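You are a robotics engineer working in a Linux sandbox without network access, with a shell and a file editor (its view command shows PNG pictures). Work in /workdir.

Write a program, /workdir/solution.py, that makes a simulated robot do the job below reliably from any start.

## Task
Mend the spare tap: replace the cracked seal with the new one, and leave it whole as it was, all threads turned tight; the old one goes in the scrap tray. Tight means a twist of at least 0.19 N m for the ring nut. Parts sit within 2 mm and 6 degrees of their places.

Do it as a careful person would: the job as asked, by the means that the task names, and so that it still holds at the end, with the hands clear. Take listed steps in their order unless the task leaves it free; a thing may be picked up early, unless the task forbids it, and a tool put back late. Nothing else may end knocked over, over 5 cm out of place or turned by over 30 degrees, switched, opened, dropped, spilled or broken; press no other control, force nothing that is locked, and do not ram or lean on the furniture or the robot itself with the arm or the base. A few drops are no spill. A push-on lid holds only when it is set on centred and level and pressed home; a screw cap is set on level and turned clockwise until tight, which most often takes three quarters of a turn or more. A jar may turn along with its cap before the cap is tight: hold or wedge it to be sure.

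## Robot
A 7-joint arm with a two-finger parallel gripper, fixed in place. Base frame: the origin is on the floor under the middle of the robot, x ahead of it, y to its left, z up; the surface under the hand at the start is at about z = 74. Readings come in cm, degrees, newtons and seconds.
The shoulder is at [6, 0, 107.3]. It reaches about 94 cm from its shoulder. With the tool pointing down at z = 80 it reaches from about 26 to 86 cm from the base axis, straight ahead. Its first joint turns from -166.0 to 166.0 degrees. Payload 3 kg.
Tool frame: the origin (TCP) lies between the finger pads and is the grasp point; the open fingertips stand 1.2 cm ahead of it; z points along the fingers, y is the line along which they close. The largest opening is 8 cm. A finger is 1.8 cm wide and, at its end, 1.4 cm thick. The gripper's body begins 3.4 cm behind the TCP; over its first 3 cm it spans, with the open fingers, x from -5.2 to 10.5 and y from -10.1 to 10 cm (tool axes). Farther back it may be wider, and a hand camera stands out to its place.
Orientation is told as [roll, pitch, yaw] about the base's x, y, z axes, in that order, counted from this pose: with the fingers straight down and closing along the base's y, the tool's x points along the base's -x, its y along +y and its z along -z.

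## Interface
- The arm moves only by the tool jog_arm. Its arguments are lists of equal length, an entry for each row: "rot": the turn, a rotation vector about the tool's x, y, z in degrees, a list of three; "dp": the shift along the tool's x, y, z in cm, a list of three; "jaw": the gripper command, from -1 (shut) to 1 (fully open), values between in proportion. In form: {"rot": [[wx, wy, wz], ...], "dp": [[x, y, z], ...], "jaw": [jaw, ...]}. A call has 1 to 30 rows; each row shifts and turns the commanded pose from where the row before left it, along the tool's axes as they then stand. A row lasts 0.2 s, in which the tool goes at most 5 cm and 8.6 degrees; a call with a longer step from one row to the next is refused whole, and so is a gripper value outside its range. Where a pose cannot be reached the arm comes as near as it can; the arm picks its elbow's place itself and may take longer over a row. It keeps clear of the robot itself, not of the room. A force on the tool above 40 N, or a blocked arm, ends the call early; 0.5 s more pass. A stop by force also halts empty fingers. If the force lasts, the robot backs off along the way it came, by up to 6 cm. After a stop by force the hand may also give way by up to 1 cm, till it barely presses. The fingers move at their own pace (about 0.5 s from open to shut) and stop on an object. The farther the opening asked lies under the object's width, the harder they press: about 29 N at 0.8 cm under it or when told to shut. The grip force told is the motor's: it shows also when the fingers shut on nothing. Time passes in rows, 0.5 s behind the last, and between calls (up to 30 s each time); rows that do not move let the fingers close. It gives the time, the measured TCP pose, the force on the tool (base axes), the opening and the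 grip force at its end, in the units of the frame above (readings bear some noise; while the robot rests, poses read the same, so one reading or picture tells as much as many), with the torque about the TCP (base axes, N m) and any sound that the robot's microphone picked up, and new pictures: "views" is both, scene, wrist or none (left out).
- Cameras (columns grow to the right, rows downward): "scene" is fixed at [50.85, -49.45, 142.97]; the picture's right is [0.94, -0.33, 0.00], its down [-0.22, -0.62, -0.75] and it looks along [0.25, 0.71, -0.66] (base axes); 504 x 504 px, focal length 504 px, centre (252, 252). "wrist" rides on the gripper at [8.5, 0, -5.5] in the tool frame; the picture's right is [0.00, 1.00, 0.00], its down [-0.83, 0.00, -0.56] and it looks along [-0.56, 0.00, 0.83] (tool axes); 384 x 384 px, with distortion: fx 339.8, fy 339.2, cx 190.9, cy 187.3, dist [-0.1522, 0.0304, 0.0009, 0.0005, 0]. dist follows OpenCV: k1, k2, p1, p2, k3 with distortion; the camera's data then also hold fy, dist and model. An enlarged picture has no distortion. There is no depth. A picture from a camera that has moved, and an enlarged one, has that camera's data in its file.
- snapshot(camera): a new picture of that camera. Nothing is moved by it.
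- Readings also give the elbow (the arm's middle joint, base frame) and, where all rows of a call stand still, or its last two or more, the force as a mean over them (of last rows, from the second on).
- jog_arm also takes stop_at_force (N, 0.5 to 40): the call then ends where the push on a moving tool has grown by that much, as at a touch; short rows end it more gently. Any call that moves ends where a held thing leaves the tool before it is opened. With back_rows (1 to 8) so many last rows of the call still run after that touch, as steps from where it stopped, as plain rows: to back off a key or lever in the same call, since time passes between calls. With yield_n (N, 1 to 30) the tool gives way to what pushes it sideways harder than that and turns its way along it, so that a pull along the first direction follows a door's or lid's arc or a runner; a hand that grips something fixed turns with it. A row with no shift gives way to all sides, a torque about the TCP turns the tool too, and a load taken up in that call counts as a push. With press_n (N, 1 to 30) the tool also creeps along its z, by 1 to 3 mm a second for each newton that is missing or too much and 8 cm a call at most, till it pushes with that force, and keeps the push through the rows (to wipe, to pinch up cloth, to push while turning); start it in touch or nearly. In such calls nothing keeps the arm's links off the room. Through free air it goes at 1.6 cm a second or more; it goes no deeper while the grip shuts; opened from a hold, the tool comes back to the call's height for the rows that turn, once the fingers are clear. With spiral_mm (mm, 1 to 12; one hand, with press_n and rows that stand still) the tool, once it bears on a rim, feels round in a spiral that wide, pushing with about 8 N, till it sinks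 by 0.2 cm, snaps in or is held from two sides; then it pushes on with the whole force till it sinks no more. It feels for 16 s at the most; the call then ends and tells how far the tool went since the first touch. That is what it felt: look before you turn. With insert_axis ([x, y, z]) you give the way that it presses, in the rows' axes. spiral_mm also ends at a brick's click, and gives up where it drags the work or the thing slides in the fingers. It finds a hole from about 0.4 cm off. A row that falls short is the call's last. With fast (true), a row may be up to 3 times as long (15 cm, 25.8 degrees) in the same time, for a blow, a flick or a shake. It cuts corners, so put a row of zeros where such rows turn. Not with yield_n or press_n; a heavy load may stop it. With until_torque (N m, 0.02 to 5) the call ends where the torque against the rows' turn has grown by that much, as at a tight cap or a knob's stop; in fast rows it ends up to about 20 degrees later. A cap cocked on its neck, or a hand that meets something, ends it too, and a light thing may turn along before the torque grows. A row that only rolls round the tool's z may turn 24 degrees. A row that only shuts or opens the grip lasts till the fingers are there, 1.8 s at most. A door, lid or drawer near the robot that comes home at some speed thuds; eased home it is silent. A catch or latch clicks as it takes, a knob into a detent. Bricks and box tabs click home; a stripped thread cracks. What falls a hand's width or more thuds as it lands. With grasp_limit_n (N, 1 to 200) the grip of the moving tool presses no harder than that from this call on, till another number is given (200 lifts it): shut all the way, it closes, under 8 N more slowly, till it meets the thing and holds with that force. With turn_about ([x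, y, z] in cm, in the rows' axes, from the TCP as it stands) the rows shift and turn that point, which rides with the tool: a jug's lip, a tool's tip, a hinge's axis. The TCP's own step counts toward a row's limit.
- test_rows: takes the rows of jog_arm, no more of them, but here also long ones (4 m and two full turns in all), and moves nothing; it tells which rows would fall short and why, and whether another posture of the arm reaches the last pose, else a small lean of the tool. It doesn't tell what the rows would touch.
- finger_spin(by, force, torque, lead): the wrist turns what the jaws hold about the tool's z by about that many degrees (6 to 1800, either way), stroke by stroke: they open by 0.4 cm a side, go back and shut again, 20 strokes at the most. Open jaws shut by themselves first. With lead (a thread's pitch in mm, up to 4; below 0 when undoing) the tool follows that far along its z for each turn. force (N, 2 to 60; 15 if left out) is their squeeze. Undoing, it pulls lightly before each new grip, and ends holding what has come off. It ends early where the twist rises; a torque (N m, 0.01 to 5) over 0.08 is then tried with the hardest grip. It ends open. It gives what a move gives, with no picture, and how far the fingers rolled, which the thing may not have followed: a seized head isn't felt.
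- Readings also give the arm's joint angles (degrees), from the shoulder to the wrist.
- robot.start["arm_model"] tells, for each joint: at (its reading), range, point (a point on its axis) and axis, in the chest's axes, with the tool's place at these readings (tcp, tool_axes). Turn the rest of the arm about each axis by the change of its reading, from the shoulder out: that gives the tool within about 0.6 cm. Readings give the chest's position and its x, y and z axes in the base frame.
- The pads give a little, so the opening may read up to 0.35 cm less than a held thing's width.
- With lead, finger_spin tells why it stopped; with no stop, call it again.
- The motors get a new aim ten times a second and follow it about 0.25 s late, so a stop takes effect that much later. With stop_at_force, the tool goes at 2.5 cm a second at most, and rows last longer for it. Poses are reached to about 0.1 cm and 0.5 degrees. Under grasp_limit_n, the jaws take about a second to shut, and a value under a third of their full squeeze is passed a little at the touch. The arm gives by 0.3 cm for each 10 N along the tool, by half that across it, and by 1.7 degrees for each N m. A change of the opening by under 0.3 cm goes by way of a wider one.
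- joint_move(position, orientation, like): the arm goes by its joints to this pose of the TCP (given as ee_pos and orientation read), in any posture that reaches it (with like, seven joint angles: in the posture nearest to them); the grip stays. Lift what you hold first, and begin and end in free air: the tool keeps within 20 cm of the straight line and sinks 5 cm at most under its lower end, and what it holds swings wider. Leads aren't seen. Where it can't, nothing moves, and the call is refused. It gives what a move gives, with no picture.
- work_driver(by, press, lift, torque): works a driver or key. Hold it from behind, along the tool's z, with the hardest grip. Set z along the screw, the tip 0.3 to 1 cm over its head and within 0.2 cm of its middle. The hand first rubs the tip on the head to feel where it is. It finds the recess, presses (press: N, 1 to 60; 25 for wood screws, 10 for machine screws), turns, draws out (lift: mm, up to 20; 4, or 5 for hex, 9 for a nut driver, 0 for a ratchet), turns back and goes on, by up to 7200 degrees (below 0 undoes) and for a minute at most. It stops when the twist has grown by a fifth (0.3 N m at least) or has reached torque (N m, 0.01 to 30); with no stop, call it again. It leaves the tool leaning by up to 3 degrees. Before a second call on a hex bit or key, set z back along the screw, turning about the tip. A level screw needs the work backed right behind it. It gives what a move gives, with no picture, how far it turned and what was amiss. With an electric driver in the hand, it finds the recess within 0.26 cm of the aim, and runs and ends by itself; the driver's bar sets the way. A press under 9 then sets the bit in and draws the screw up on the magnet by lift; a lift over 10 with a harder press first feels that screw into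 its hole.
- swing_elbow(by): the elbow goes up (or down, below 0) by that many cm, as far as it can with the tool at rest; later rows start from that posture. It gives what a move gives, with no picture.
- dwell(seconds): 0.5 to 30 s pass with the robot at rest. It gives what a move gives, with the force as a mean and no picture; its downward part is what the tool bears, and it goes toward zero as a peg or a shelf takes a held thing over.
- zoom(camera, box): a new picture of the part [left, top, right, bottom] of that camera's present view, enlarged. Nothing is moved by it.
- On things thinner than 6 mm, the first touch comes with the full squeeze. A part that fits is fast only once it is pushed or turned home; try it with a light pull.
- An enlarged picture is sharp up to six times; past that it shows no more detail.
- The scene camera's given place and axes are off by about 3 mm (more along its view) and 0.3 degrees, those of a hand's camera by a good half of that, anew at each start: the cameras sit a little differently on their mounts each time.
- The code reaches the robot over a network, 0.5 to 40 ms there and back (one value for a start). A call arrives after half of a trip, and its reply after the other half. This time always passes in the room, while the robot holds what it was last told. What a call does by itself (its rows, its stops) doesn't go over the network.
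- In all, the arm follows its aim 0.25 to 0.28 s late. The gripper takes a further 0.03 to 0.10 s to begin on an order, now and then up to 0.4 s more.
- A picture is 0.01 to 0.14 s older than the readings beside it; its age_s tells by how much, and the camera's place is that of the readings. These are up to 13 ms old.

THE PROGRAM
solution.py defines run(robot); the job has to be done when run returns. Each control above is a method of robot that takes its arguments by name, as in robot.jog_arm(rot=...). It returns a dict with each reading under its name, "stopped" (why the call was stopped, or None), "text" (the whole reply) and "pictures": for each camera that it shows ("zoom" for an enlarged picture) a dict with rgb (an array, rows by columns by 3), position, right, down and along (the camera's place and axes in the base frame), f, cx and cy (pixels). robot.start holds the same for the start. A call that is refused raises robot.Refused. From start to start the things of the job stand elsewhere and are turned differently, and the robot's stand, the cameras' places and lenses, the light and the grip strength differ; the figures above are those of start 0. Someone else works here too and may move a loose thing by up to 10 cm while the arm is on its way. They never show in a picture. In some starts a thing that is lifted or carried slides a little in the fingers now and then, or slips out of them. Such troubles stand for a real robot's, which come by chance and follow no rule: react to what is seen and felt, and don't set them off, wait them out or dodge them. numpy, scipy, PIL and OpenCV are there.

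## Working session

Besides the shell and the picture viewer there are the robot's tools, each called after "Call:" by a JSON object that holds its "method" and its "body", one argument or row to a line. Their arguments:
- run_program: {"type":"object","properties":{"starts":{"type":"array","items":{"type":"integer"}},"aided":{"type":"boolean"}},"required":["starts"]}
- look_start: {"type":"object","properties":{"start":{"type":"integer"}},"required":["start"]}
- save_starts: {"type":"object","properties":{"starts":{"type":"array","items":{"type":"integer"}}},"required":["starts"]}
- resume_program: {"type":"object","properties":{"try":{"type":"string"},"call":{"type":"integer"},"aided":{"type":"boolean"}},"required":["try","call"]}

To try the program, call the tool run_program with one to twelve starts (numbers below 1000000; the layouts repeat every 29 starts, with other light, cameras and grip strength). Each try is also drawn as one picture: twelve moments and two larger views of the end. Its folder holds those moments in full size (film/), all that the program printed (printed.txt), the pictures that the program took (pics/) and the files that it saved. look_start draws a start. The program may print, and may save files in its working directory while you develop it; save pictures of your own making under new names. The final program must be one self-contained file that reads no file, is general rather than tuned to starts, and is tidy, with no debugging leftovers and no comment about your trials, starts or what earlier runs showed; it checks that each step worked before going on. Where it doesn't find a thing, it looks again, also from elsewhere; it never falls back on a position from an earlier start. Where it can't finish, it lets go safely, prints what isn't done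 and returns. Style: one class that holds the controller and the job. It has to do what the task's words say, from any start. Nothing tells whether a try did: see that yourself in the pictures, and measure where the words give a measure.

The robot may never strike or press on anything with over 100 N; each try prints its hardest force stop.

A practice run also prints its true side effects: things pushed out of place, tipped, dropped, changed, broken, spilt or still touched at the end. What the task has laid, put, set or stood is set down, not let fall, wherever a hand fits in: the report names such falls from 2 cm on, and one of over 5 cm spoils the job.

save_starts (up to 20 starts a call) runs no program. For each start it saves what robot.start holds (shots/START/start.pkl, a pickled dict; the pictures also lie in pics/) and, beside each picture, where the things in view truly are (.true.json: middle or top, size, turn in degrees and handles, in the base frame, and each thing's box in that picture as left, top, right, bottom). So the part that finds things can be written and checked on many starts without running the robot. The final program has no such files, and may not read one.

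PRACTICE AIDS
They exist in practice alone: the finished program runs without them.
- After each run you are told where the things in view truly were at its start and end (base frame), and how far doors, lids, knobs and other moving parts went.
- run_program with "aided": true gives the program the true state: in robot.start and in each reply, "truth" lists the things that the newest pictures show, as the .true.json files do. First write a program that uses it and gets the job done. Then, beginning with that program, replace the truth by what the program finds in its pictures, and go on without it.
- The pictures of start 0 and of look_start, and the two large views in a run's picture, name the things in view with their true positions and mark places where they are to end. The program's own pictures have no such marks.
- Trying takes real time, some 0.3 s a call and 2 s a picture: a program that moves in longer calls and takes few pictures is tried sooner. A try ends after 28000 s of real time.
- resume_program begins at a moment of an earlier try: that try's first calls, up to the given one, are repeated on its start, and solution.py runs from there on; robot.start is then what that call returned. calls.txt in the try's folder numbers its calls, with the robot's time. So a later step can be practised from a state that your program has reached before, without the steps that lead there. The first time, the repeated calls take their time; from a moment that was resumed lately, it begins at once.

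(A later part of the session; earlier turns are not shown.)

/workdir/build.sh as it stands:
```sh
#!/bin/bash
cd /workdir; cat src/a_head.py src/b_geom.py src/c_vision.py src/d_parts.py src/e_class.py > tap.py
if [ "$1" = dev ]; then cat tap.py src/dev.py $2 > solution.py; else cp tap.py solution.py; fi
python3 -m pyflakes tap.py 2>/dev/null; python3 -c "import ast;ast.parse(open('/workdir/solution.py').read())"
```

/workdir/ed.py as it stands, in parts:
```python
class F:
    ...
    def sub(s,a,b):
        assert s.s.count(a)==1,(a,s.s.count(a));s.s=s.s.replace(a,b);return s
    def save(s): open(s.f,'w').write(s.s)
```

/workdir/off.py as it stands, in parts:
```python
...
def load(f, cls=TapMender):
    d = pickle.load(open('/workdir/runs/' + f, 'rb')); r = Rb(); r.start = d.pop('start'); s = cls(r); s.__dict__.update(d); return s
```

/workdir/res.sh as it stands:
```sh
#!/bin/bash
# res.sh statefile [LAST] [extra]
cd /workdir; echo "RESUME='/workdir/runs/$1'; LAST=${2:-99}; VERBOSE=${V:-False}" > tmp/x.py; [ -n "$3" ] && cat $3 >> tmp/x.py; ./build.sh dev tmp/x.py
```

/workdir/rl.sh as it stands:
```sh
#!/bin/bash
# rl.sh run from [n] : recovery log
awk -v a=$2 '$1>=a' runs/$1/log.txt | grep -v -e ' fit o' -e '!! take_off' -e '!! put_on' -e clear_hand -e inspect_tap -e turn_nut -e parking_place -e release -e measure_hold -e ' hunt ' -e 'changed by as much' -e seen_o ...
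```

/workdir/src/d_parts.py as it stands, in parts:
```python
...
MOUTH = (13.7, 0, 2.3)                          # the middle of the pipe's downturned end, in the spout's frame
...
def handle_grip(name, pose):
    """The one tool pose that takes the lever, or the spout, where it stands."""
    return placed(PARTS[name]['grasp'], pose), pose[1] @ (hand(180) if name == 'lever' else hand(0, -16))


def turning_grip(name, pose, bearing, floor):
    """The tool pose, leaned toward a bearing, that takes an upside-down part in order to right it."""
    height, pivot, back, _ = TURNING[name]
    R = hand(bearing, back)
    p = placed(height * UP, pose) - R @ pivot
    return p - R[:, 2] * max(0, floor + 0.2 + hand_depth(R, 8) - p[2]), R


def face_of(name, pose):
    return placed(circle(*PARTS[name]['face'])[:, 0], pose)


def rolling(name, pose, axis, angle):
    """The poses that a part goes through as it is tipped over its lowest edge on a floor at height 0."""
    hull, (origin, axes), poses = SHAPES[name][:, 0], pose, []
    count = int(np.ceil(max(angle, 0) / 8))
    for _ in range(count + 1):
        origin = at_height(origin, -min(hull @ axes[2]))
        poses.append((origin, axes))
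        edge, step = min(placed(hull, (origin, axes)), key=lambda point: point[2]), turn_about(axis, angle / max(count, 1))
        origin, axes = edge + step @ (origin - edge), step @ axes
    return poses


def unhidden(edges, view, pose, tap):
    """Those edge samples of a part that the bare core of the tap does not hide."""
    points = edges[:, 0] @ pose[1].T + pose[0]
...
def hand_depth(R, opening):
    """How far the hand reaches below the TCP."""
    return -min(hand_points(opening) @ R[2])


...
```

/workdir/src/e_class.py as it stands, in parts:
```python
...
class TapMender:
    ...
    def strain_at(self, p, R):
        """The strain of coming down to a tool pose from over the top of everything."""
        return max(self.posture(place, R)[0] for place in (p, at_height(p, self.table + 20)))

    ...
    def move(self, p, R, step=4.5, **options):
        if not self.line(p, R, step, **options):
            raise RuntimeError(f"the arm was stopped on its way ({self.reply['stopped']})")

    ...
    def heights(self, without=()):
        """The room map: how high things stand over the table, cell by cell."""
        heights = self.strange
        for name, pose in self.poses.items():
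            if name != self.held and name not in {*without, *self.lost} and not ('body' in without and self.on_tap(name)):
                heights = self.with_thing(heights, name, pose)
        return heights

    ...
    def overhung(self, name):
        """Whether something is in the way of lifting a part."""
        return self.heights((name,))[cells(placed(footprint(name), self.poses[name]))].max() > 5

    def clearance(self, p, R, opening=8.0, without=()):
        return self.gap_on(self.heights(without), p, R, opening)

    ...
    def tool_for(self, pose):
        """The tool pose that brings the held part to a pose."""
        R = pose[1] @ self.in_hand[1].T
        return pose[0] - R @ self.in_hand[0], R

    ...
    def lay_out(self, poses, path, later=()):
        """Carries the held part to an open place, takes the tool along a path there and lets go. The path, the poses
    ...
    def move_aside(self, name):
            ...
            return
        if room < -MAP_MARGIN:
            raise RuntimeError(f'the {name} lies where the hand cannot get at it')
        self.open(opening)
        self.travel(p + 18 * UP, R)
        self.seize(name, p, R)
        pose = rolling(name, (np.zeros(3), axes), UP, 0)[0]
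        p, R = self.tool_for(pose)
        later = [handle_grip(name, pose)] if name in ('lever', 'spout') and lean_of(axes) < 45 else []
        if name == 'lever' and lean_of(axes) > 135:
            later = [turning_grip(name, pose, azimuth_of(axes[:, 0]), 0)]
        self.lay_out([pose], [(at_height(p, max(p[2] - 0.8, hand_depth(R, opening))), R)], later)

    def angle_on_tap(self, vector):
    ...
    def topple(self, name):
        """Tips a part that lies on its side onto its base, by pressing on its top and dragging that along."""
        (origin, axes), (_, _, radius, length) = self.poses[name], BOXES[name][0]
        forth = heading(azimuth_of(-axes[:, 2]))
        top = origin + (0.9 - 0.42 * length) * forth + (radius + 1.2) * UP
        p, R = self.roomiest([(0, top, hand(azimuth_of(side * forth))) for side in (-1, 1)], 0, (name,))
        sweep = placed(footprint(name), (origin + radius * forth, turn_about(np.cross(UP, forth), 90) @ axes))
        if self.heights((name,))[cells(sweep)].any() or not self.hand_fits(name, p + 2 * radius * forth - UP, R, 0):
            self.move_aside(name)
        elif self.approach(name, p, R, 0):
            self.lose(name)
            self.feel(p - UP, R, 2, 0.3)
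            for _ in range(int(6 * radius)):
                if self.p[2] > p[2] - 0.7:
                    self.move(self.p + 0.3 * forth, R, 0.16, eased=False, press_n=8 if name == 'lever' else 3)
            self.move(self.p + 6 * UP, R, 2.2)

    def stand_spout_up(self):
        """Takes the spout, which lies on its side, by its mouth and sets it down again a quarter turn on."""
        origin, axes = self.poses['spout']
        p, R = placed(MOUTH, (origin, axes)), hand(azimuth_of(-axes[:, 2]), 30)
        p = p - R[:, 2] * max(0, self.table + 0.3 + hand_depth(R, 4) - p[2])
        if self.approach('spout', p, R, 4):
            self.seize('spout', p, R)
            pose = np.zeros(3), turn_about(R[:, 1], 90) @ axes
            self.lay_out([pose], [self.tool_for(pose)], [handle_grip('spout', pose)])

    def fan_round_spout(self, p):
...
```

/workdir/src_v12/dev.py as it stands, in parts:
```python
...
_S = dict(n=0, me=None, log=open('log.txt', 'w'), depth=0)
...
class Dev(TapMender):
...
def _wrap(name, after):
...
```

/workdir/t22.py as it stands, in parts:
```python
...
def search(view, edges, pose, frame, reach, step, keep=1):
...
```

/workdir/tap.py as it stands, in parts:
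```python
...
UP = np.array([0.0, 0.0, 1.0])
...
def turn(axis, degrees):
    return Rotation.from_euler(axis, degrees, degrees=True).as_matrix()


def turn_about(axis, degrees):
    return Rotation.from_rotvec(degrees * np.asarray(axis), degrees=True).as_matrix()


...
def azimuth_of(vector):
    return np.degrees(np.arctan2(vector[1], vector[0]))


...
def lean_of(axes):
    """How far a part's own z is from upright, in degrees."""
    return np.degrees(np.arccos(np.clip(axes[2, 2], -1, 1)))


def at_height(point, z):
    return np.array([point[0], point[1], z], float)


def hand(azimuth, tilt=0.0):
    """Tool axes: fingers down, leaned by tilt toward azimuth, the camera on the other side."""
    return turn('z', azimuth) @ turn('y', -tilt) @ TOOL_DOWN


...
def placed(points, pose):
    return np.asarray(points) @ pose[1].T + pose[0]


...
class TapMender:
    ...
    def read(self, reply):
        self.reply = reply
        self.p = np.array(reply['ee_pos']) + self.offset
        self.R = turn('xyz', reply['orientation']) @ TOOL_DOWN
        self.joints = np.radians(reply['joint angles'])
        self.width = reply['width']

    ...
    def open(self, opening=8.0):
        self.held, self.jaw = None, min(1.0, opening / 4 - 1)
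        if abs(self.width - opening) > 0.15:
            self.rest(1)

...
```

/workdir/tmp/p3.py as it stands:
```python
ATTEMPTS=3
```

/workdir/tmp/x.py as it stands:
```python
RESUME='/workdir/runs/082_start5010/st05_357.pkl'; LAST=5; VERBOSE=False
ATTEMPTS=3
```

```bash
cd /workdir; cat > tmp/e.py <<'E'
from ed import F
F('d_parts.py').sub('''    R = hand(bearing, back)
    p = placed(height * UP, pose) - R @ pivot
    return p - R[:, 2] * max(0, floor + 0.2 + hand_depth(R, 8) - p[2]), R
''', '''    R = hand(bearing, back)
    return off_floor(placed(height * UP, pose) - R @ pivot, R, floor)


def mouth_grip(pose, floor):
    """The tool pose that takes the spout, which lies on its side, in order to right it."""
    return off_floor(placed(MOUTH, pose), hand(azimuth_of(-pose[1][:, 2]), 30), floor)


def off_floor(p, R, floor):
    """A tool pose, drawn back along the fingers as far as it takes to clear a floor."""
    return p - R[:, 2] * max(0, floor + 0.2 + hand_depth(R, 8) - p[2]), R


def next_grips(name, pose):
    """The tool poses that must be free to take a part from a pose on a floor at height 0."""
    lean = lean_of(pose[1])
    if name in ('lever', 'spout') and lean < 45:
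        return [handle_grip(name, pose)]
    if name == 'lever' and lean > 135:
        return [turning_grip(name, pose, azimuth_of(pose[1][:, 0]), 0)]
    return [mouth_grip(pose, 0)] if name == 'spout' else []
''').save()
F('e_class.py').sub('''        later = [handle_grip(name, pose)] if name in ('lever', 'spout') and lean_of(axes) < 45 else []
        if name == 'lever' and lean_of(axes) > 135:
            later = [turning_grip(name, pose, azimuth_of(axes[:, 0]), 0)]
        self.lay_out([pose], [(at_height(p, max(p[2] - 0.8, hand_depth(R, opening))), R)], later)
''', '''        self.lay_out([pose], [(at_height(p, max(p[2] - 0.8, hand_depth(R, opening))), R)], next_grips(name, pose))
''').sub('''        origin, axes = self.poses['spout']
        p, R = placed(MOUTH, (origin, axes)), hand(azimuth_of(-axes[:, 2]), 30)
        p = p - R[:, 2] * max(0, self.table + 0.3 + hand_depth(R, 4) - p[2])
''', '''        p, R = mouth_grip(self.poses['spout'], self.table)
''').sub('''            pose = np.zeros(3), turn_about(R[:, 1], 90) @ axes
            self.lay_out([pose], [self.tool_for(pose)], [handle_grip('spout', pose)])
''', '''            pose = np.zeros(3), turn_about(R[:, 1], 90) @ self.poses['spout'][1]
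            self.lay_out([pose], [self.tool_for(pose)], next_grips('spout', pose))
''').save()
E
PYTHONPATH=.:$PYTHONPATH python3 tmp/e.py; ./build.sh; cat > t52.py <<'E'
from off import *
s = load('082_start5010/st05_357.pkl'); s.lost.discard('spout')
for o, az in (((70.81,-17.7,76.46),-176.9),((64.22,-13.95,76.46),-88.1),((68.37,-19.99,76.46),-51.6),((73.36,-14.47,76.46),-122.9)):
    for rest in ((90,6),(-90,6)):
        axes = turn('z', az) @ turn('xy', rest); s.poses['spout'] = np.array(o), axes
        p, R = mouth_grip(s.poses['spout'], s.table)
        print(o, az, rest, placed((6,0,3.2), s.poses['spout']), p, 'clear', s.clearance(p,R,4,('spout',)), s.overhung('spout'), s.strain_at(p,R))
h = s.heights(); im = np.stack([np.clip(h * 12, 0, 255), s.bare * 90, (h > 0) * 120], -1).astype(np.uint8)
from PIL import Image
Image.fromarray(im[::-1, ::-1]).crop((60,0,340,180)).resize((1120,720),0).save('tmp/m.png')
E
python3 t52.py
```

```text
(70.81, -17.7, 76.46) -176.9 (90, 6) [ 64.68 -14.83  75.83] [ 57.06 -15.8   75.61] clear -1.0 False 0.6441009079449462
(70.81, -17.7, 76.46) -176.9 (-90, 6) [ 65.02 -21.22  75.83] [ 57.35 -21.07  75.61] clear -3.7953498 False 0.0210515074173032
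(64.22, -13.95, 76.46) -88.1 (90, 6) [ 61.22 -20.02  75.83] [ 62.04 -27.65  75.61] clear -3.6969 False 0.02446719296574051
(64.22, -13.95, 76.46) -88.1 (-90, 6) [ 67.62 -19.81  75.83] [ 67.31 -27.48  75.61] clear -1.4 False 0.5239379538806407
(68.37, -19.99, 76.46) -51.6 (90, 6) [ 69.57 -26.65  75.83] [ 74.77 -32.31  75.61] clear -5.5 False 0.018933516482958587
(68.37, -19.99, 76.46) -51.6 (-90, 6) [ 74.58 -22.68  75.83] [ 78.9  -29.03  75.61] clear 5.0 False inf
(73.36, -14.47, 76.46) -122.9 (90, 6) [ 67.43 -17.74  75.83] [ 63.75 -24.48  75.61] clear -3.0 False 0.24060092766704083
(73.36, -14.47, 76.46) -122.9 (-90, 6) [ 72.81 -21.22  75.83] [ 68.17 -27.34  75.61] clear -3.09845 False 0.22524182068984627
```

View /workdir/tmp/m.png

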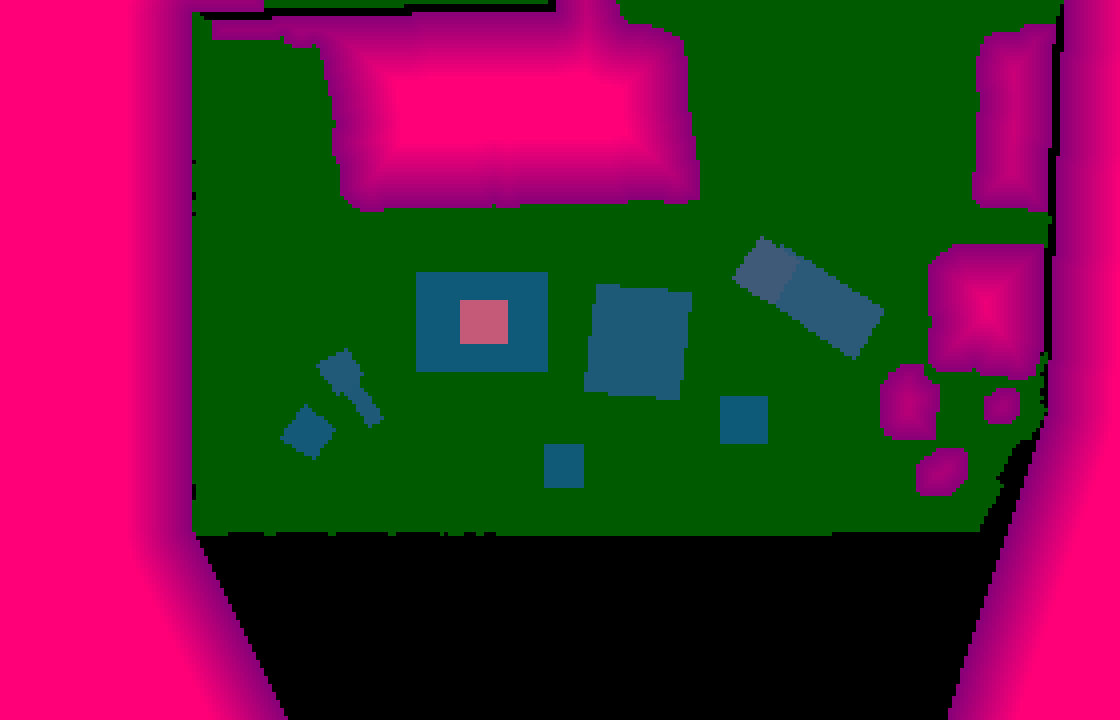

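```bash
cd /workdir; echo "ATTEMPTS=2" > tmp/p3.py; ./res.sh 082_start5010/st05_357.pkl 5 tmp/p3.py
```

```text
(no output)
```

Call:
{"method": "resume_program", "body": {
  "try": "082_start5010",
  "call": 357,
  "aided": true
}}

```text
start 5010: the program ran to its end; ended at 728 s after 38 calls; force stops 0; side effects: none; picture: runs/086_start5010/film.png
truly, at the start (base frame, cm): tap body middle [69.6, 19.4, 82.2], turned -89.0 degrees; new seal middle [57.7, -12.9, 74.5], turned -78.0 degrees; tap spout middle [63.4, 19.3, 82.7], turned -89.0 degrees; glide ring middle [69.5, 19.4, 85.0], turned -89.0 degrees; cover ring middle [69.6, 19.4, 87.9], turned -89.0 degrees; tap lever middle [66.8, 19.3, 90.0], turned -89.0 degrees; ring nut middle [69.6, 19.4, 86.4], turned -89.0 degrees; cracked seal middle [69.6, 19.4, 79.0], turned -89.0 degrees; scrap top [67.6, -0.7, 74.4], turned -5.0 degrees
truly, at the end (base frame, cm): tap body middle [69.6, 19.4, 82.2], turned -89.0 degrees; new seal middle [53.5, 8.0, 75.3], turned -62.0 degrees; tap spout middle [65.2, -21.6, 75.8], turned 2.0 degrees; glide ring middle [77.1, -2.0, 74.5], turned -91.0 degrees; cover ring middle [51.4, 9.7, 74.7], turned -89.0 degrees; tap lever middle [61.2, 35.6, 75.4], turned -55.0 degrees; ring nut middle [55.8, 41.2, 74.8], turned 105.0 degrees; cracked seal middle [69.6, 19.4, 79.0], turned -89.0 degrees; scrap top [67.6, -0.7, 74.4], turned -5.0 degrees; soap bottle middle [59.9, -35.1, 79.4], turned -106.0 degrees; pump piston middle [74.0, -40.3, 77.5], turned -90.0 degrees; pump collar middle [51.0, -37.0, 75.4], turned -90.0 degrees; scrap tray middle [67.6, -0.7, 75.2], turned -5.0 degrees; parts rack middle [71.0, -43.0, 77.0], turned -90.0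 degrees
Trying to take off the spout: the hand met something on its way down to the spout
Trying to take off the spout: the spout left the fingers
Not done: take off the spout
```

```bash
cd /workdir; ./rl.sh 086_start5010 0 70 | grep -v -e new_things -e ' match ' | head -40
```

```text
 667.0 examine spout [ 65.07 -20.73 74.01] True [ 71. -17.65 76.46] az -177.0 lean 90 TRUE [64.9, -21.2, 75.8] yaw 1.0 tilt 90 [72.5, 79.1] 
 686.6 !! seize RuntimeError('the hand met something on its way down to the spout')
 686.6 !! move_aside RuntimeError('the hand met something on its way down to the spout')
 700.5 examine spout [ 65.07 -20.46 74.01] True [ 71.08 -17.36 76.46] az -176.8 lean 90 TRUE [64.9, -21.0, 75.8] yaw 2.0 tilt 90 [72.5, 79.1] 
 721.8 seize spout w 1.84 tcp [ 64.84 -21.3 75.78] F [-0.5, -0.5, 0.4] q [-20, 42, 0, 107, 0, 31, -46] 
 726.2 STOP [ 64.88 -21.38 93.4 ] [0.0, -0.6, 2.1] [-0.01, -0.05, -0.01] 0.0 stopped in row 10: the held thing left the tool; the commanded pose is
 726.2 !! rise RuntimeError('the spout left the fingers')
 726.2 !! lay_out RuntimeError('the spout left the fingers')
 726.2 !! move_aside RuntimeError('the spout left the fingers')
```

```bash
cd /workdir; cat > tmp/p3.py <<'E'
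ATTEMPTS = 6
_ma = Dev.move_aside
def ma(s, n):
    _S['t'] = _S.get('t', 0) + 1
    if _S['t'] > 6: raise SystemExit
    return _ma(s, n)
Dev.move_aside = ma
_wrap('stand_spout_up', lambda s, r: '')
E
./res.sh 082_start5010/st05_357.pkl 5 tmp/p3.py
```

```text
(no output)
```

Call:
{"method": "resume_program", "body": {
  "try": "082_start5010",
  "call": 357,
  "aided": true
}}

```text
start 5010: the program ran to its end; ended at 1001 s after 188 calls; force stops 0; side effects: none; picture: runs/087_start5010/film.png
truly, at the start (base frame, cm): tap body middle [69.6, 19.4, 82.2], turned -89.0 degrees; new seal middle [57.7, -12.9, 74.5], turned -78.0 degrees; tap spout middle [63.4, 19.3, 82.7], turned -89.0 degrees; glide ring middle [69.5, 19.4, 85.0], turned -89.0 degrees; cover ring middle [69.6, 19.4, 87.9], turned -89.0 degrees; tap lever middle [66.8, 19.3, 90.0], turned -89.0 degrees; ring nut middle [69.6, 19.4, 86.4], turned -89.0 degrees; cracked seal middle [69.6, 19.4, 79.0], turned -89.0 degrees; scrap top [67.6, -0.7, 74.4], turned -5.0 degrees
truly, at the end (base frame, cm): tap body middle [69.6, 19.4, 82.2], turned -89.0 degrees; new seal middle [53.5, 8.0, 75.3], turned -62.0 degrees; tap spout middle [65.1, -18.9, 77.2], turned -46.0 degrees; glide ring middle [69.5, -14.6, 79.5], turned -56.0 degrees; cover ring middle [51.4, 9.7, 74.7], turned -89.0 degrees; tap lever middle [61.2, 35.6, 75.4], turned -55.0 degrees; ring nut middle [55.8, 41.2, 74.8], turned 105.0 degrees; cracked seal middle [69.6, 19.4, 79.0], turned -89.0 degrees; scrap top [67.6, -0.7, 74.4], turned -5.0 degrees; soap bottle middle [59.9, -35.1, 79.4], turned -106.0 degrees; scrap tray middle [67.6, -0.7, 75.2], turned -5.0 degrees; pump piston middle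 [74.0, -40.3, 77.5], turned -90.0 degrees; pump collar middle [51.0, -37.0, 75.4], turned -90.0 degrees; sponge fin middle [67.2, -45.5, 79.9], turned -90.0 degrees; parts rack middle [71.0, -43.0, 77.0], turned -90.0 degrees; neck seal middle [59.0, -45.0, 74.4], turned -90.0 degrees
Trying to take off the spout: the hand met something on its way down to the spout
The tap is whole again with its new seal, and the old seal lies in the tray.
```

```bash
cd /workdir; ./rl.sh 087_start5010 0 90 | grep -v -e new_things -e ' match ' | head -50
```

```text
 667.0 examine spout [ 65.04 -20.7 74.01] True [ 71.06 -17.61 76.46] az -177.2 lean 90 TRUE [64.9, -21.2, 75.8] yaw 1.0 tilt 90 [72.5, 79.1] 
 685.5 !! seize RuntimeError('the hand met something on its way down to the spout')
 685.5 !! move_aside RuntimeError('the hand met something on its way down to the spout')
 685.5 !! stand_spout_up RuntimeError('the hand met something on its way down to the spout')
 699.4 examine spout [ 65.04 -20.28 74.01] True [ 70.85 -17.36 76.46] az -176.3 lean 90 TRUE [64.9, -20.9, 75.8] yaw 2.0 tilt 90 [72.5, 79.1] 
 721.8 seize spout w 1.84 tcp [ 64.65 -21.34 75.8 ] F [0.9, -0.3, 0.4] q [-20, 42, 0, 108, 0, 30, -46] 
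 741.1 lay_out [45.62 25.43 80.17] 
 741.1 move_aside spout 
 741.1 stand_spout_up 
 753.9 examine spout [47.38 25.44 74.01] True [50.02 19.99 76.46] az 99.3 lean 90 TRUE [45.9, 25.5, 75.8] yaw -80.0 tilt 90 [72.5, 79.1] 
 772.2 seize spout w 2.12 tcp [45.16 33.03 75.64] F [0.0, -0.5, 0.6] q [-18, 49, 53, 133, -119, 45, 118] 
 794.0 lay_out [ 59.32 -21.37 78.62] 
 794.0 stand_spout_up 
 809.1 examine spout [ 66.96 -18.48 74.01] True [ 71.63 -14.92 74.01] az -135.4 lean 0 TRUE [67.3, -19.2, 77.2] yaw -47.0 tilt 0 [74.0, 80.4] 
 879.5 examine glide ring [77.25 -2.25 74.01] True [76.98 -2.01 73.96] az 0.0 lean 0 TRUE [77.1, -2.0, 74.5] yaw -91.0 tilt 0 [74.0, 75.0] 
 886.9 confirm glide ring True [77.01 -2.06 73.96] az 0.0 TRUE [77.1, -2.0, 74.5] yaw -91.0 tilt 0 [74.0, 75.0] 
 912.6 fetch_glide_ring 
 912.6 dress_spout False TRUE [71.6, -14.8, 79.5] yaw -57.0 tilt 0 [79.0, 80.0] 
 964.6 dress_spout True TRUE [71.7, -14.9, 79.5] yaw -57.0 tilt 0 [79.0, 80.0] 
 975.8 confirm spout True [ 71.57 -14.9 74.01] az -136.5 TRUE [67.2, -19.2, 77.2] yaw -47.0 tilt 0 [74.0, 80.4] 
 998.0 confirm spout True [ 69.42 -14.53 74.01] az -132.8 TRUE [65.1, -18.9, 77.2] yaw -46.0 tilt 0 [74.0, 80.4] 
 998.0 take_off spout ===== 
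```

```bash
cd /workdir; rm -rf src_v13; cp -r src src_v13; ls runs/082_start5000/st02*; (echo "WHICH={'cover':'edge','nut':'edge'}; ATTEMPTS=3"; cat tmp/lay3.py) > tmp/p4.py; f=$(cd runs; ls 082_start5000/st02_* | sort -t_ -k3 -n | sed -n 2p); echo $f; ./res.sh $f 4 tmp/p4.py
```

```text
runs/082_start5000/st02_34.pkl
runs/082_start5000/st02_58.pkl
082_start5000/st02_58.pkl
```

```bash
cd /workdir; cat tmp/x.py | head -3; ls runs | tail -3; diff -rq src src_v13; tail -c 300 solution.py
```

```text
RESUME='/workdir/runs/082_start5000/st02_58.pkl'; LAST=4; VERBOSE=False
WHICH={'cover':'edge','nut':'edge'}; ATTEMPTS=3
_done = set()
085_start5010
086_start5010
087_start5010
ints)[0] < 1: best.append((c, k, p, R))
        c, _, p, R = min(best)
        s.travel(p + 18 * UP, R); s.move(p + UP, R); s.feel(p - UP, R, 3, 0.15)
        s.open(s.width + 0.6)
        s.strange = s.strange
    s.held = name; s.grip = 99; L('LAID', name, mode)
    s.check_grip()
Dev.park = _lay
```

Call:
{"method": "resume_program", "body": {
  "try": "082_start5000",
  "call": 58,
  "aided": true
}}

```text
start 5000: the program ran to its end; ended at 802 s after 438 calls; force stops 0; side effects: none; picture: runs/088_start5000/film.png
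truly, at the start (base frame, cm): tap body middle [70.2, 22.4, 82.2], turned -51.0 degrees; new seal middle [51.5, -0.4, 74.5], turned -95.0 degrees; tap spout middle [65.4, 18.5, 82.7], turned -51.0 degrees; glide ring middle [70.2, 22.4, 85.0], turned -51.0 degrees; cover ring middle [70.2, 22.4, 87.9], turned -51.0 degrees; tap lever middle [68.0, 20.7, 90.0], turned -51.0 degrees; ring nut middle [70.2, 22.4, 86.4], turned -51.0 degrees; cracked seal middle [70.2, 22.4, 79.0], turned -51.0 degrees; scrap top [70.2, -4.2, 74.4], turned -36.0 degrees
truly, at the end (base frame, cm): tap body middle [70.2, 22.4, 82.2], turned -51.0 degrees; new seal middle [51.5, -0.4, 74.5], turned -95.0 degrees; tap spout middle [65.4, 18.5, 82.6], turned -51.0 degrees; cover ring middle [52.2, 28.5, 74.7], turned -62.0 degrees; ring nut middle [58.2, -11.5, 74.8], turned -7.0 degrees; cracked seal middle [70.2, 22.5, 79.0], turned -51.0 degrees; scrap top [70.2, -4.2, 74.4], turned -36.0 degrees; scrap tray middle [70.2, -4.2, 75.2], turned -36.0 degrees; leaflet middle [95.8, 8.7, 87.3], turned -83.0 degrees
Trying to take off the cover: laid
Trying to take off the nut: laid
Trying to take off the nut: the nut could not be picked up
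The tap is whole again with its new seal, and the old seal lies in the tray.
```

```bash
cd /workdir; ./build.sh; ./rl.sh $(ls runs | tail -1) 0 90 | grep -v -e new_things -e ' match ' -e lay_out | head -50
```

```text
 92.8 examine lever [64.93 32.84 74. ] True [66.76 32.3 75.92] az -71.1 lean 90 TRUE [66.1, 29.4, 76.3] yaw 98.0 tilt 89 [73.7, 78.9] 
 92.8 swivel_from False 
 122.1 seize lever w 2.80 tcp [65.51 31.89 75.95] F [0.3, -0.3, 0.0] q [33, 48, -6, 95, 7, 37, 73] 
 138.4 move_aside lever 
 138.4 topple lever 
 149.6 examine lever [62.75 38. 74. ] True [60.27 38.7 75.92] az 11.9 lean 90 TRUE [63.0, 37.9, 75.5] yaw 19.0 tilt 89 [72.8, 78.3] 
 177.5 topple lever 
 188.2 examine lever [62.25 39.25 74. ] True [59.85 38.61 74. ] az 17.0 lean 0 TRUE [62.4, 39.4, 75.4] yaw 107.0 tilt 0 [74.0, 76.8] 
 199.3 confirm lever True [59.83 38.61 74. ] az 17.0 TRUE [62.4, 39.4, 75.4] yaw 107.0 tilt 0 [74.0, 76.8] 
 218.4 confirm lever True [60.29 36.39 74. ] az 17.0 TRUE [62.8, 37.2, 75.4] yaw 107.0 tilt 0 [74.0, 76.8] 
 218.4 take_off lever ===== 
 248.5 confirm cover True [52.26 30.47 74. ] az -141.1 TRUE [52.2, 30.5, 74.7] yaw -51.0 tilt 0 [74.0, 75.4] 
 259.3 seize cover w 4.58 tcp [52.17 30.38 75.75] F [-0.8, 0.2, 0.1] q [24, 36, 13, 121, 115, 10, -144] 
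 278.4 LAID cover edge
 290.8 examine cover [ 51.5 -16.25 74. ] True [ 51.16 -16.58 76.35] az 155.2 lean 90 TRUE [51.7, -16.1, 76.4] yaw -27.0 tilt 90 [73.1, 79.6] 
 319.1 topple cover 
 330.1 examine cover [ 50.75 -17.25 74. ] True [ 51.12 -17.15 74. ] az 0.0 lean 0 TRUE [51.0, -17.1, 74.7] yaw -62.0 tilt 0 [74.0, 75.4] 
 337.3 confirm cover True [ 51.11 -17.19 74. ] az 0.0 TRUE [51.0, -17.1, 74.7] yaw -62.0 tilt 0 [74.0, 75.4] 
 359.2 confirm cover True [52.28 28.47 74. ] az 0.0 TRUE [52.2, 28.5, 74.7] yaw -62.0 tilt 0 [74.0, 75.4] 
 359.2 take_off cover ===== 
 461.7 confirm nut True [52.31 40.38 74. ] az 165.0 TRUE [52.2, 40.4, 74.8] yaw 169.0 tilt 0 [74.0, 75.7] 
 480.1 seize nut w 4.69 tcp [52.19 40.35 75.65] F [-0.5, 0.8, -0.3] q [76, 50, -42, 115, -71, -10, 115] 
 499.7 LAID nut edge
 518.1 examine nut [ 53.5 -15.5 74. ] True [ 54.12 -15.2 76.31] az -77.2 lean 90 TRUE [53.3, -15.5, 76.4] yaw 101.0 tilt 90 [73.1, 79.6] 
 546.3 topple nut 
 556.9 examine nut [ 55.5 -15. 74. ] True [ 55.51 -14.94 75.69] az 0.0 lean 180 TRUE [55.5, -14.9, 74.8] yaw 46.0 tilt 180 [74.0, 75.7] 
 568.8 seize nut w 4.64 tcp [ 55.42 -15.07 75.64] F [0.8, 0.3, -0.4] q [-27, 33, 3, 124, 52, 40, -143] 
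 594.7 turn_over nut 
 606.4 examine nut [ 55.75 -15.25 74. ] True [ 54.69 -15.52 76.31] az 103.9 lean 90 TRUE [55.4, -15.3, 76.3] yaw -77.0 tilt 90 [73.0, 79.6] 
 634.7 topple nut 
 645.1 examine nut [ 53.5 -16. 74. ] True [ 53.56 -15.82 75.69] az 0.0 lean 180 TRUE [53.5, -15.8, 74.8] yaw -20.0 tilt 180 [74.0, 75.7] 
 658.0 seize nut w 4.67 tcp [ 53.51 -16.03 75.65] F [-0.9, 0.3, -0.1] q [-29, 32, 4, 127, 54, 39, -146] 
 683.5 turn_over nut 
 694.4 examine nut [ 52.75 -14.5 74. ] True [ 53. -13.5 76.31] az -17.6 lean 90 TRUE [52.6, -14.3, 76.3] yaw -18.0 tilt 90 [73.5, 79.1] 
 720.1 topple nut 
 731.2 examine nut [ 52.5 -14.25 74. ] True [ 53. -13.52 76.31] az -18.3 lean 90 TRUE [52.6, -14.3, 76.4] yaw -18.0 tilt 90 [73.6, 79.1] 
 763.2 topple nut 
 774.3 examine nut [ 53. -12.75 74. ] True [ 53.28 -12.75 74. ] az 0.0 lean 0 TRUE [53.2, -12.7, 74.8] yaw -7.0 tilt 0 [74.0, 75.7] 
 781.1 confirm nut True [ 53.26 -12.76 74. ] az 0.0 TRUE [53.2, -12.7, 74.8] yaw -7.0 tilt 0 [74.0, 75.7] 
 799.9 confirm nut True [ 58.29 -11.55 74. ] az 30.0 TRUE [58.2, -11.5, 74.8] yaw -7.0 tilt 0 [74.0, 75.7] 
 799.9 take_off nut ===== 
```

```bash
cd /workdir; awk '$2>518 && $2<548' runs/088_start5000/calls.txt | awk '{printf "%s:%s:%s ", $1,$2,substr($4,1,4)}'; echo; awk '$2>606 && $2<636' runs/088_start5000/calls.txt | awk '{printf "%s:%s:%s ", $1,$2,substr($4,1,4)}'; echo; awk '$2>731 && $2<765' runs/088_start5000/calls.txt | awk '{printf "%s:%s:%s ", $1,$2,substr($4,1,4)}'; echo; awk '$1>518 && $1<765' runs/088_start5000/log.txt | grep STOP | cut -c1-120; ls runs/088_start5000/st04*; grep -h "topple nut" -A4 runs/0[0-7]*/log.txt | grep -e examine | cut -c1-170 | head
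```

```text
308:518.1:jog_ 309:518.1:zoom 310:525.5:jog_ 311:527.2:join 312:528.9:jog_ 313:535.4:jog_ 314:536.4:jog_ 315:537.3:jog_ 316:538.2:jog_ 317:539.1:jog_ 318:540.1:jog_ 319:541.0:jog_ 320:541.9:jog_ 321:542.9:jog_ 322:543.8:jog_ 323:544.7:jog_ 324:546.3:jog_ 325:547.8:jog_ 
365:606.4:jog_ 366:606.4:zoom 367:613.5:jog_ 368:615.2:join 369:616.9:jog_ 370:623.4:jog_ 371:624.4:jog_ 372:625.3:jog_ 373:626.2:jog_ 374:627.1:jog_ 375:628.1:jog_ 376:629.0:jog_ 377:629.9:jog_ 378:630.9:jog_ 379:632.2:jog_ 380:633.1:jog_ 381:634.7:jog_ 
445:731.2:jog_ 446:731.2:zoom 447:734.1:jog_ 448:736.8:join 449:738.7:jog_ 450:738.7:snap 451:738.8:zoom 452:741.3:jog_ 453:742.1:jog_ 454:744.2:join 455:746.0:jog_ 456:752.4:jog_ 457:753.3:jog_ 458:754.3:jog_ 459:755.2:jog_ 460:756.1:jog_ 461:757.0:jog_ 462:758.0:jog_ 463:758.9:jog_ 464:759.8:jog_ 465:760.8:jog_ 466:761.7:jog_ 467:763.2:jog_ 468:764.8:jog_ 
 535.4    STOP [ 54.38 -15.2   79.83] [-0.2, 0.7, 0.1] [0.0, -0.02, 0.01] 0.01 stopped in row 30: the force on the tool 
 585.3     STOP [ 54.38 -15.73  76.51] [0.3, -0.3, 0.0] [-0.01, 0.01, 0.04] 4.64 stopped in row 16: the force on the too
 623.4    STOP [ 54.39 -15.66  79.81] [0.1, 0.5, 0.7] [0.02, 0.02, 0.03] 0.01 stopped in row 30: the force on the tool c
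 673.7     STOP [ 52.34 -15.56  76.54] [-1.3, -0.6, 0.2] [-0.03, 0.0, 0.02] 4.67 stopped in row 16: the force on the too
 711.1    STOP [ 53.15 -13.38  79.82] [-0.2, 0.3, 1.1] [0.0, 0.0, -0.03] 0.02 stopped in row 29: the force on the tool c
 752.4    STOP [ 53.14 -13.26  79.81] [0.3, 0.7, 0.8] [0.03, 0.01, -0.05] 0.0 stopped in row 30: the force on the tool c
runs/088_start5000/st04_222.pkl
runs/088_start5000/st04_293.pkl
runs/088_start5000/st04_447.pkl
runs/088_start5000/st04_496.pkl
 753.2    examine nut [ 50.5  -27.    74.02] True [ 48.89 -26.64  74.02] az 0.0 lean 0 TRUE [49.0, -26.7, 74.8] yaw -54.0 tilt 0 [74.0, 75.7] [5.7s]
 655.5    examine nut [ 74.   -20.    73.98] True [ 74.32 -19.86  73.98] az 0.0 lean 0 TRUE [74.4, -19.9, 74.8] yaw 145.0 tilt 0 [74.0, 75.7] [5.3s]
 315.5    examine nut [ 56.   -23.    74.03] True [ 56.24 -22.98  74.03] az 0.0 lean 0 TRUE [56.3, -23.0, 74.8] yaw 137.0 tilt 0 [74.0, 75.7] [4.4s]
```

```bash
cd /workdir; cat > tmp/e.py <<'E'
from ed import F
F('e_class.py').sub('''            for _ in range(int(6 * radius)):
                if self.p[2] > p[2] - 0.7:
                    self.move(self.p + 0.3 * forth, R, 0.16, eased=False, press_n=8 if name == 'lever' else 3)
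''', '''            press, pieces = (8, 12) if name == 'lever' else (3, 1)
            for _ in range(pieces):
                if self.p[2] > p[2] - 0.7:
                    self.move(self.p + 1.8 * radius / pieces * forth, R, 0.16, eased=False, press_n=press)
''').sub('''by pressing on its top and dragging that along."""''', '''by pressing on its top and dragging that along.
        A ring is swept over in one go; the lever has to be followed further, until the fingers sink."""''').save()
E
PYTHONPATH=.:$PYTHONPATH python3 tmp/e.py; echo "ATTEMPTS=1" > tmp/p3.py; ./res.sh 088_start5000/st04_293.pkl 4 tmp/p3.py
```

```text
(no output)
```

Call:
{"method": "resume_program", "body": {
  "try": "088_start5000",
  "call": 293,
  "aided": true
}}

```text
start 5000: the program ran to its end; ended at 722 s after 130 calls; force stops 0; side effects: none; picture: runs/089_start5000/film.png
truly, at the start (base frame, cm): tap body middle [70.2, 22.4, 82.2], turned -51.0 degrees; new seal middle [51.5, -0.4, 74.5], turned -95.0 degrees; tap spout middle [65.4, 18.5, 82.7], turned -51.0 degrees; glide ring middle [70.2, 22.4, 85.0], turned -51.0 degrees; cover ring middle [70.2, 22.4, 87.9], turned -51.0 degrees; tap lever middle [68.0, 20.7, 90.0], turned -51.0 degrees; ring nut middle [70.2, 22.4, 86.4], turned -51.0 degrees; cracked seal middle [70.2, 22.4, 79.0], turned -51.0 degrees; scrap top [70.2, -4.2, 74.4], turned -36.0 degrees
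truly, at the end (base frame, cm): tap body middle [70.2, 22.4, 82.2], turned -51.0 degrees; new seal middle [51.5, -0.4, 74.5], turned -95.0 degrees; glide ring middle [70.2, 22.4, 85.1], turned -50.0 degrees; ring nut middle [53.1, -14.6, 76.3], turned -47.0 degrees; scrap top [70.2, -4.2, 74.4], turned -36.0 degrees; soap bottle middle [60.0, -34.0, 79.4], turned -90.0 degrees; scrap tray middle [70.2, -4.2, 75.2], turned -36.0 degrees
Trying to take off the nut: the nut could not be picked up
Not done: take off the nut
```

```bash
cd /workdir; ./build.sh; ./rl.sh $(ls runs | tail -1) 0 90 | grep -v -e new_things -e ' match ' -e lay_out | head -30
```

```text
 514.0 examine nut [ 53.5 -16.25 74. ] True [ 54.24 -16.12 76.31] az -78.7 lean 90 TRUE [53.3, -16.2, 76.4] yaw 101.0 tilt 90 [73.5, 79.2] 
 539.4 topple nut 
 550.0 examine nut [ 54.75 -16. 74. ] True [ 54.88 -16.03 75.69] az 0.0 lean 180 TRUE [54.8, -16.0, 74.8] yaw 22.0 tilt 180 [74.0, 75.7] 
 564.6 seize nut w 4.60 tcp [ 54.69 -16.05 75.67] F [-0.2, -1.2, 0.6] q [-13, 31, -3, 129, 122, 19, -146] 
 591.1 turn_over nut 
 602.5 examine nut [ 53.75 -13.25 74. ] True [ 52.76 -13.4 76.31] az 103.9 lean 90 TRUE [53.5, -13.3, 76.3] yaw 102.0 tilt 90 [73.5, 79.1] 
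 626.6 topple nut 
 637.3 examine nut [ 53.75 -13.25 74. ] True [ 52.78 -13.43 76.31] az 103.7 lean 90 TRUE [53.6, -13.3, 76.3] yaw 102.0 tilt 90 [73.5, 79.1] 
 656.8 topple nut 
 667.1 examine nut [ 51. -14. 74.] True [ 51.51 -13.88 75.69] az 0.0 lean 180 TRUE [51.4, -13.9, 74.8] yaw 26.0 tilt 180 [74.0, 75.7] 
 683.3 seize nut w 4.67 tcp [ 51.54 -14.06 75.73] F [-0.1, 0.6, 0.0] q [-19, 30, -5, 131, 60, 41, -150] 
 708.2 turn_over nut 
 719.2 examine nut [ 53.13 -14.63 74. ] True [ 53.91 -14.19 76.31] az -49.0 lean 90 TRUE [53.1, -14.6, 76.3] yaw -47.0 tilt 90 [73.0, 79.6] 
```

```bash
cd /workdir; grep -h "match nut" runs/088_start5000/log.txt runs/089_start5000/log.txt | sed -E 's/  +/ /g'; python3 - <<'E'
from PIL import Image, ImageDraw
import re, pickle
items=[]
for run in ('088_start5000','089_start5000'):
    L=open(f'runs/{run}/log.txt').read().split('\n')
    for a,b in zip(L,L[1:]):
        if 'match nut' in a and 'lean 90' in b:
            k=int(re.search(r' o(\d+)',a).group(1)); items.append((run,k))
W=Image.new('RGB',(len(items)*230,460))
for i,(run,k) in enumerate(items):
    for j in (0,1):
        im=Image.open(f'runs/{run}/o{k-1+j:03d}.jpg'); w=im.size[0]; im=im.crop((w*.2,w*.2,w*.8,w*.8)).resize((230,230)); ImageDraw.Draw(im).text((3,3),f'{run[:3]} o{k}',fill='red'); W.paste(im,(i*230,j*230))
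W.save('tmp/m.png')
E
sed -n '/^def polish/,/^def /p;/^def silhouette/,/^def /p;/^def outline_pixels/,/^def /p' src/c_vision.py; sed -n '/^def circle/,/^def segment/p;/^def drum/,/^def rod/p' src/b_geom.py
```

```text
 518.1 match nut [33, 34] 0.23/0 0.20/180 0.56/90 o030
 556.9 match nut [36, 37] 0.48/0 0.60/180 0.27/90 o032
 606.4 match nut [39, 40] 0.22/0 0.21/180 0.55/90 o034
 645.1 match nut [42, 43] 0.50/0 0.64/180 0.22/90 o036
 694.4 match nut [45, 46] 0.18/0 0.20/180 0.57/90 o038
 731.2 match nut [48, 49] 0.18/0 0.18/180 0.57/90 o040
 774.3 match nut [53, 54] 0.67/0 0.31/180 0.21/90 o044
 514.0 match nut [2, 3] 0.24/0 0.21/180 0.57/90 o002
 550.0 match nut [5, 6] 0.49/0 0.60/180 0.28/90 o004
 602.5 match nut [8, 9] 0.22/0 0.20/180 0.57/90 o006
 637.3 match nut [11, 12] 0.22/0 0.21/180 0.56/90 o008
 667.1 match nut [14, 15] 0.53/0 0.62/180 0.23/90 o010
 719.2 match nut [17, 18] 0.21/0 0.21/180 0.55/90 o012
def silhouette(view):
    """The view with a picture that is light only where the hue is not the table's. Chrome mirrors
    the table in its steep faces, and shows best by the other hue of its upper ones."""
    colour, table = log_colour(view, 1.0), table_mask(view)
    hue = np.stack([(colour[..., 1] - (colour[..., 0] + colour[..., 2]) / 2) / 0.08, (colour[..., 0] - colour[..., 2]) / 0.5])
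    hue -= np.median(hue[:, table], axis=1)[:, None, None] if table.any() else 0
    strange = np.clip(np.hypot(np.minimum(hue[0], 0), hue[1]) - 0.3, 0, 1) * ~table
    return dict(view, rgb=100 * np.exp(0.3 * strange)[..., None].repeat(3, axis=2))


def outline_pixels(view, edges, pose):
def outline_pixels(view, edges, pose):
    """Pixels, unit normals and visibility of a part's edge samples at one pose or at many."""
    origin, back = pose[0][..., None, :], np.swapaxes(pose[1], -1, -2)
    points, tangents, shown = edges[:, 0] @ back + origin, edges[:, 1] @ back, True
    sight = unit(view['origin'] - points)
    if edges[:, 3].any():
        aside = np.cross(tangents, sight)
        points = points + edges[:, 3] * unit(aside)
        shown = (np.linalg.norm(aside, axis=-1) > 0.7) | ~edges[:, 3].any(axis=1)
    pixels = project(view, points)
    normals = unit(project(view, points + 0.02 * tangents) - pixels)[..., ::-1] * [1, -1]
    facing = np.sum(edges[:, 2] @ back * sight, axis=-1)
    inside = np.all((pixels > 2) & (pixels < len(view['rgb']) - 3), axis=-1)
    return pixels, normals, shown & inside & ((facing > 0.08) | ~edges[:, 2].any(axis=1))


def edge_contrast(gradient, pixels, normals):
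def polish(views, edges, pose, spread):
    """Climbs from a pose to the best match nearby; spread is how far each coordinate may be off.
    Returns the score and the pose."""
    changes = np.r_[np.zeros((1, 6)), np.random.default_rng(0).normal(size=(50 * np.count_nonzero(spread), 6)) * spread]
    for shrink in 0.75 ** np.arange(9):
        poses = displaced(pose, LEVEL, changes * shrink)
        scores = match(views, edges, poses, max(0.1, 0.5 * shrink))
        pose = poses[0][scores.argmax()], poses[1][scores.argmax()]
    return scores.max(), pose


def fit_outline(views, edges, pose, frame, spread):
def circle(radius, z, wall=0, count=40, centre=(0, 0), face=0):
    """Edge samples (point, tangent, facing, bulge). An edge of an outer (1) or inner (-1) wall,
    or of an upper (1) or lower (-1) face, shows only where that faces the camera."""
    a = np.linspace(0, 2 * np.pi, count, endpoint=False)
    out = np.c_[np.cos(a), np.sin(a), 0 * a]
    return np.stack([out * radius + [*centre, z], np.cross(UP, out), unit(out * wall + face * UP), 0 * out], axis=1)


def segment(a, b, count, facing=(0, 0, 0), bulge=0):
def drum(radius, top):
    """The rims and skylines of a cylinder."""
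    return np.concatenate([circle(radius, 0, 1, face=-1), circle(radius, top, 1, face=1),
                           rod((0, 0, 0), (0, 0, top), 0.93 * radius, round(2 * top))])


def bore(radius, top):
    return np.concatenate([circle(radius, 0, face=-1), circle(radius, top, face=1)])


def rectangle(length, width, z, count, wall=0):
    corners = [np.array([x * length / 2, y * width / 2, z]) for x, y in ((1, 1), (-1, 1), (-1, -1), (1, -1))]
    return np.concatenate([segment(a, b, count, wall * np.cross(b - a, UP) / np.linalg.norm(b - a))
                           for a, b in zip(corners, corners[1:] + corners[:1])])
```

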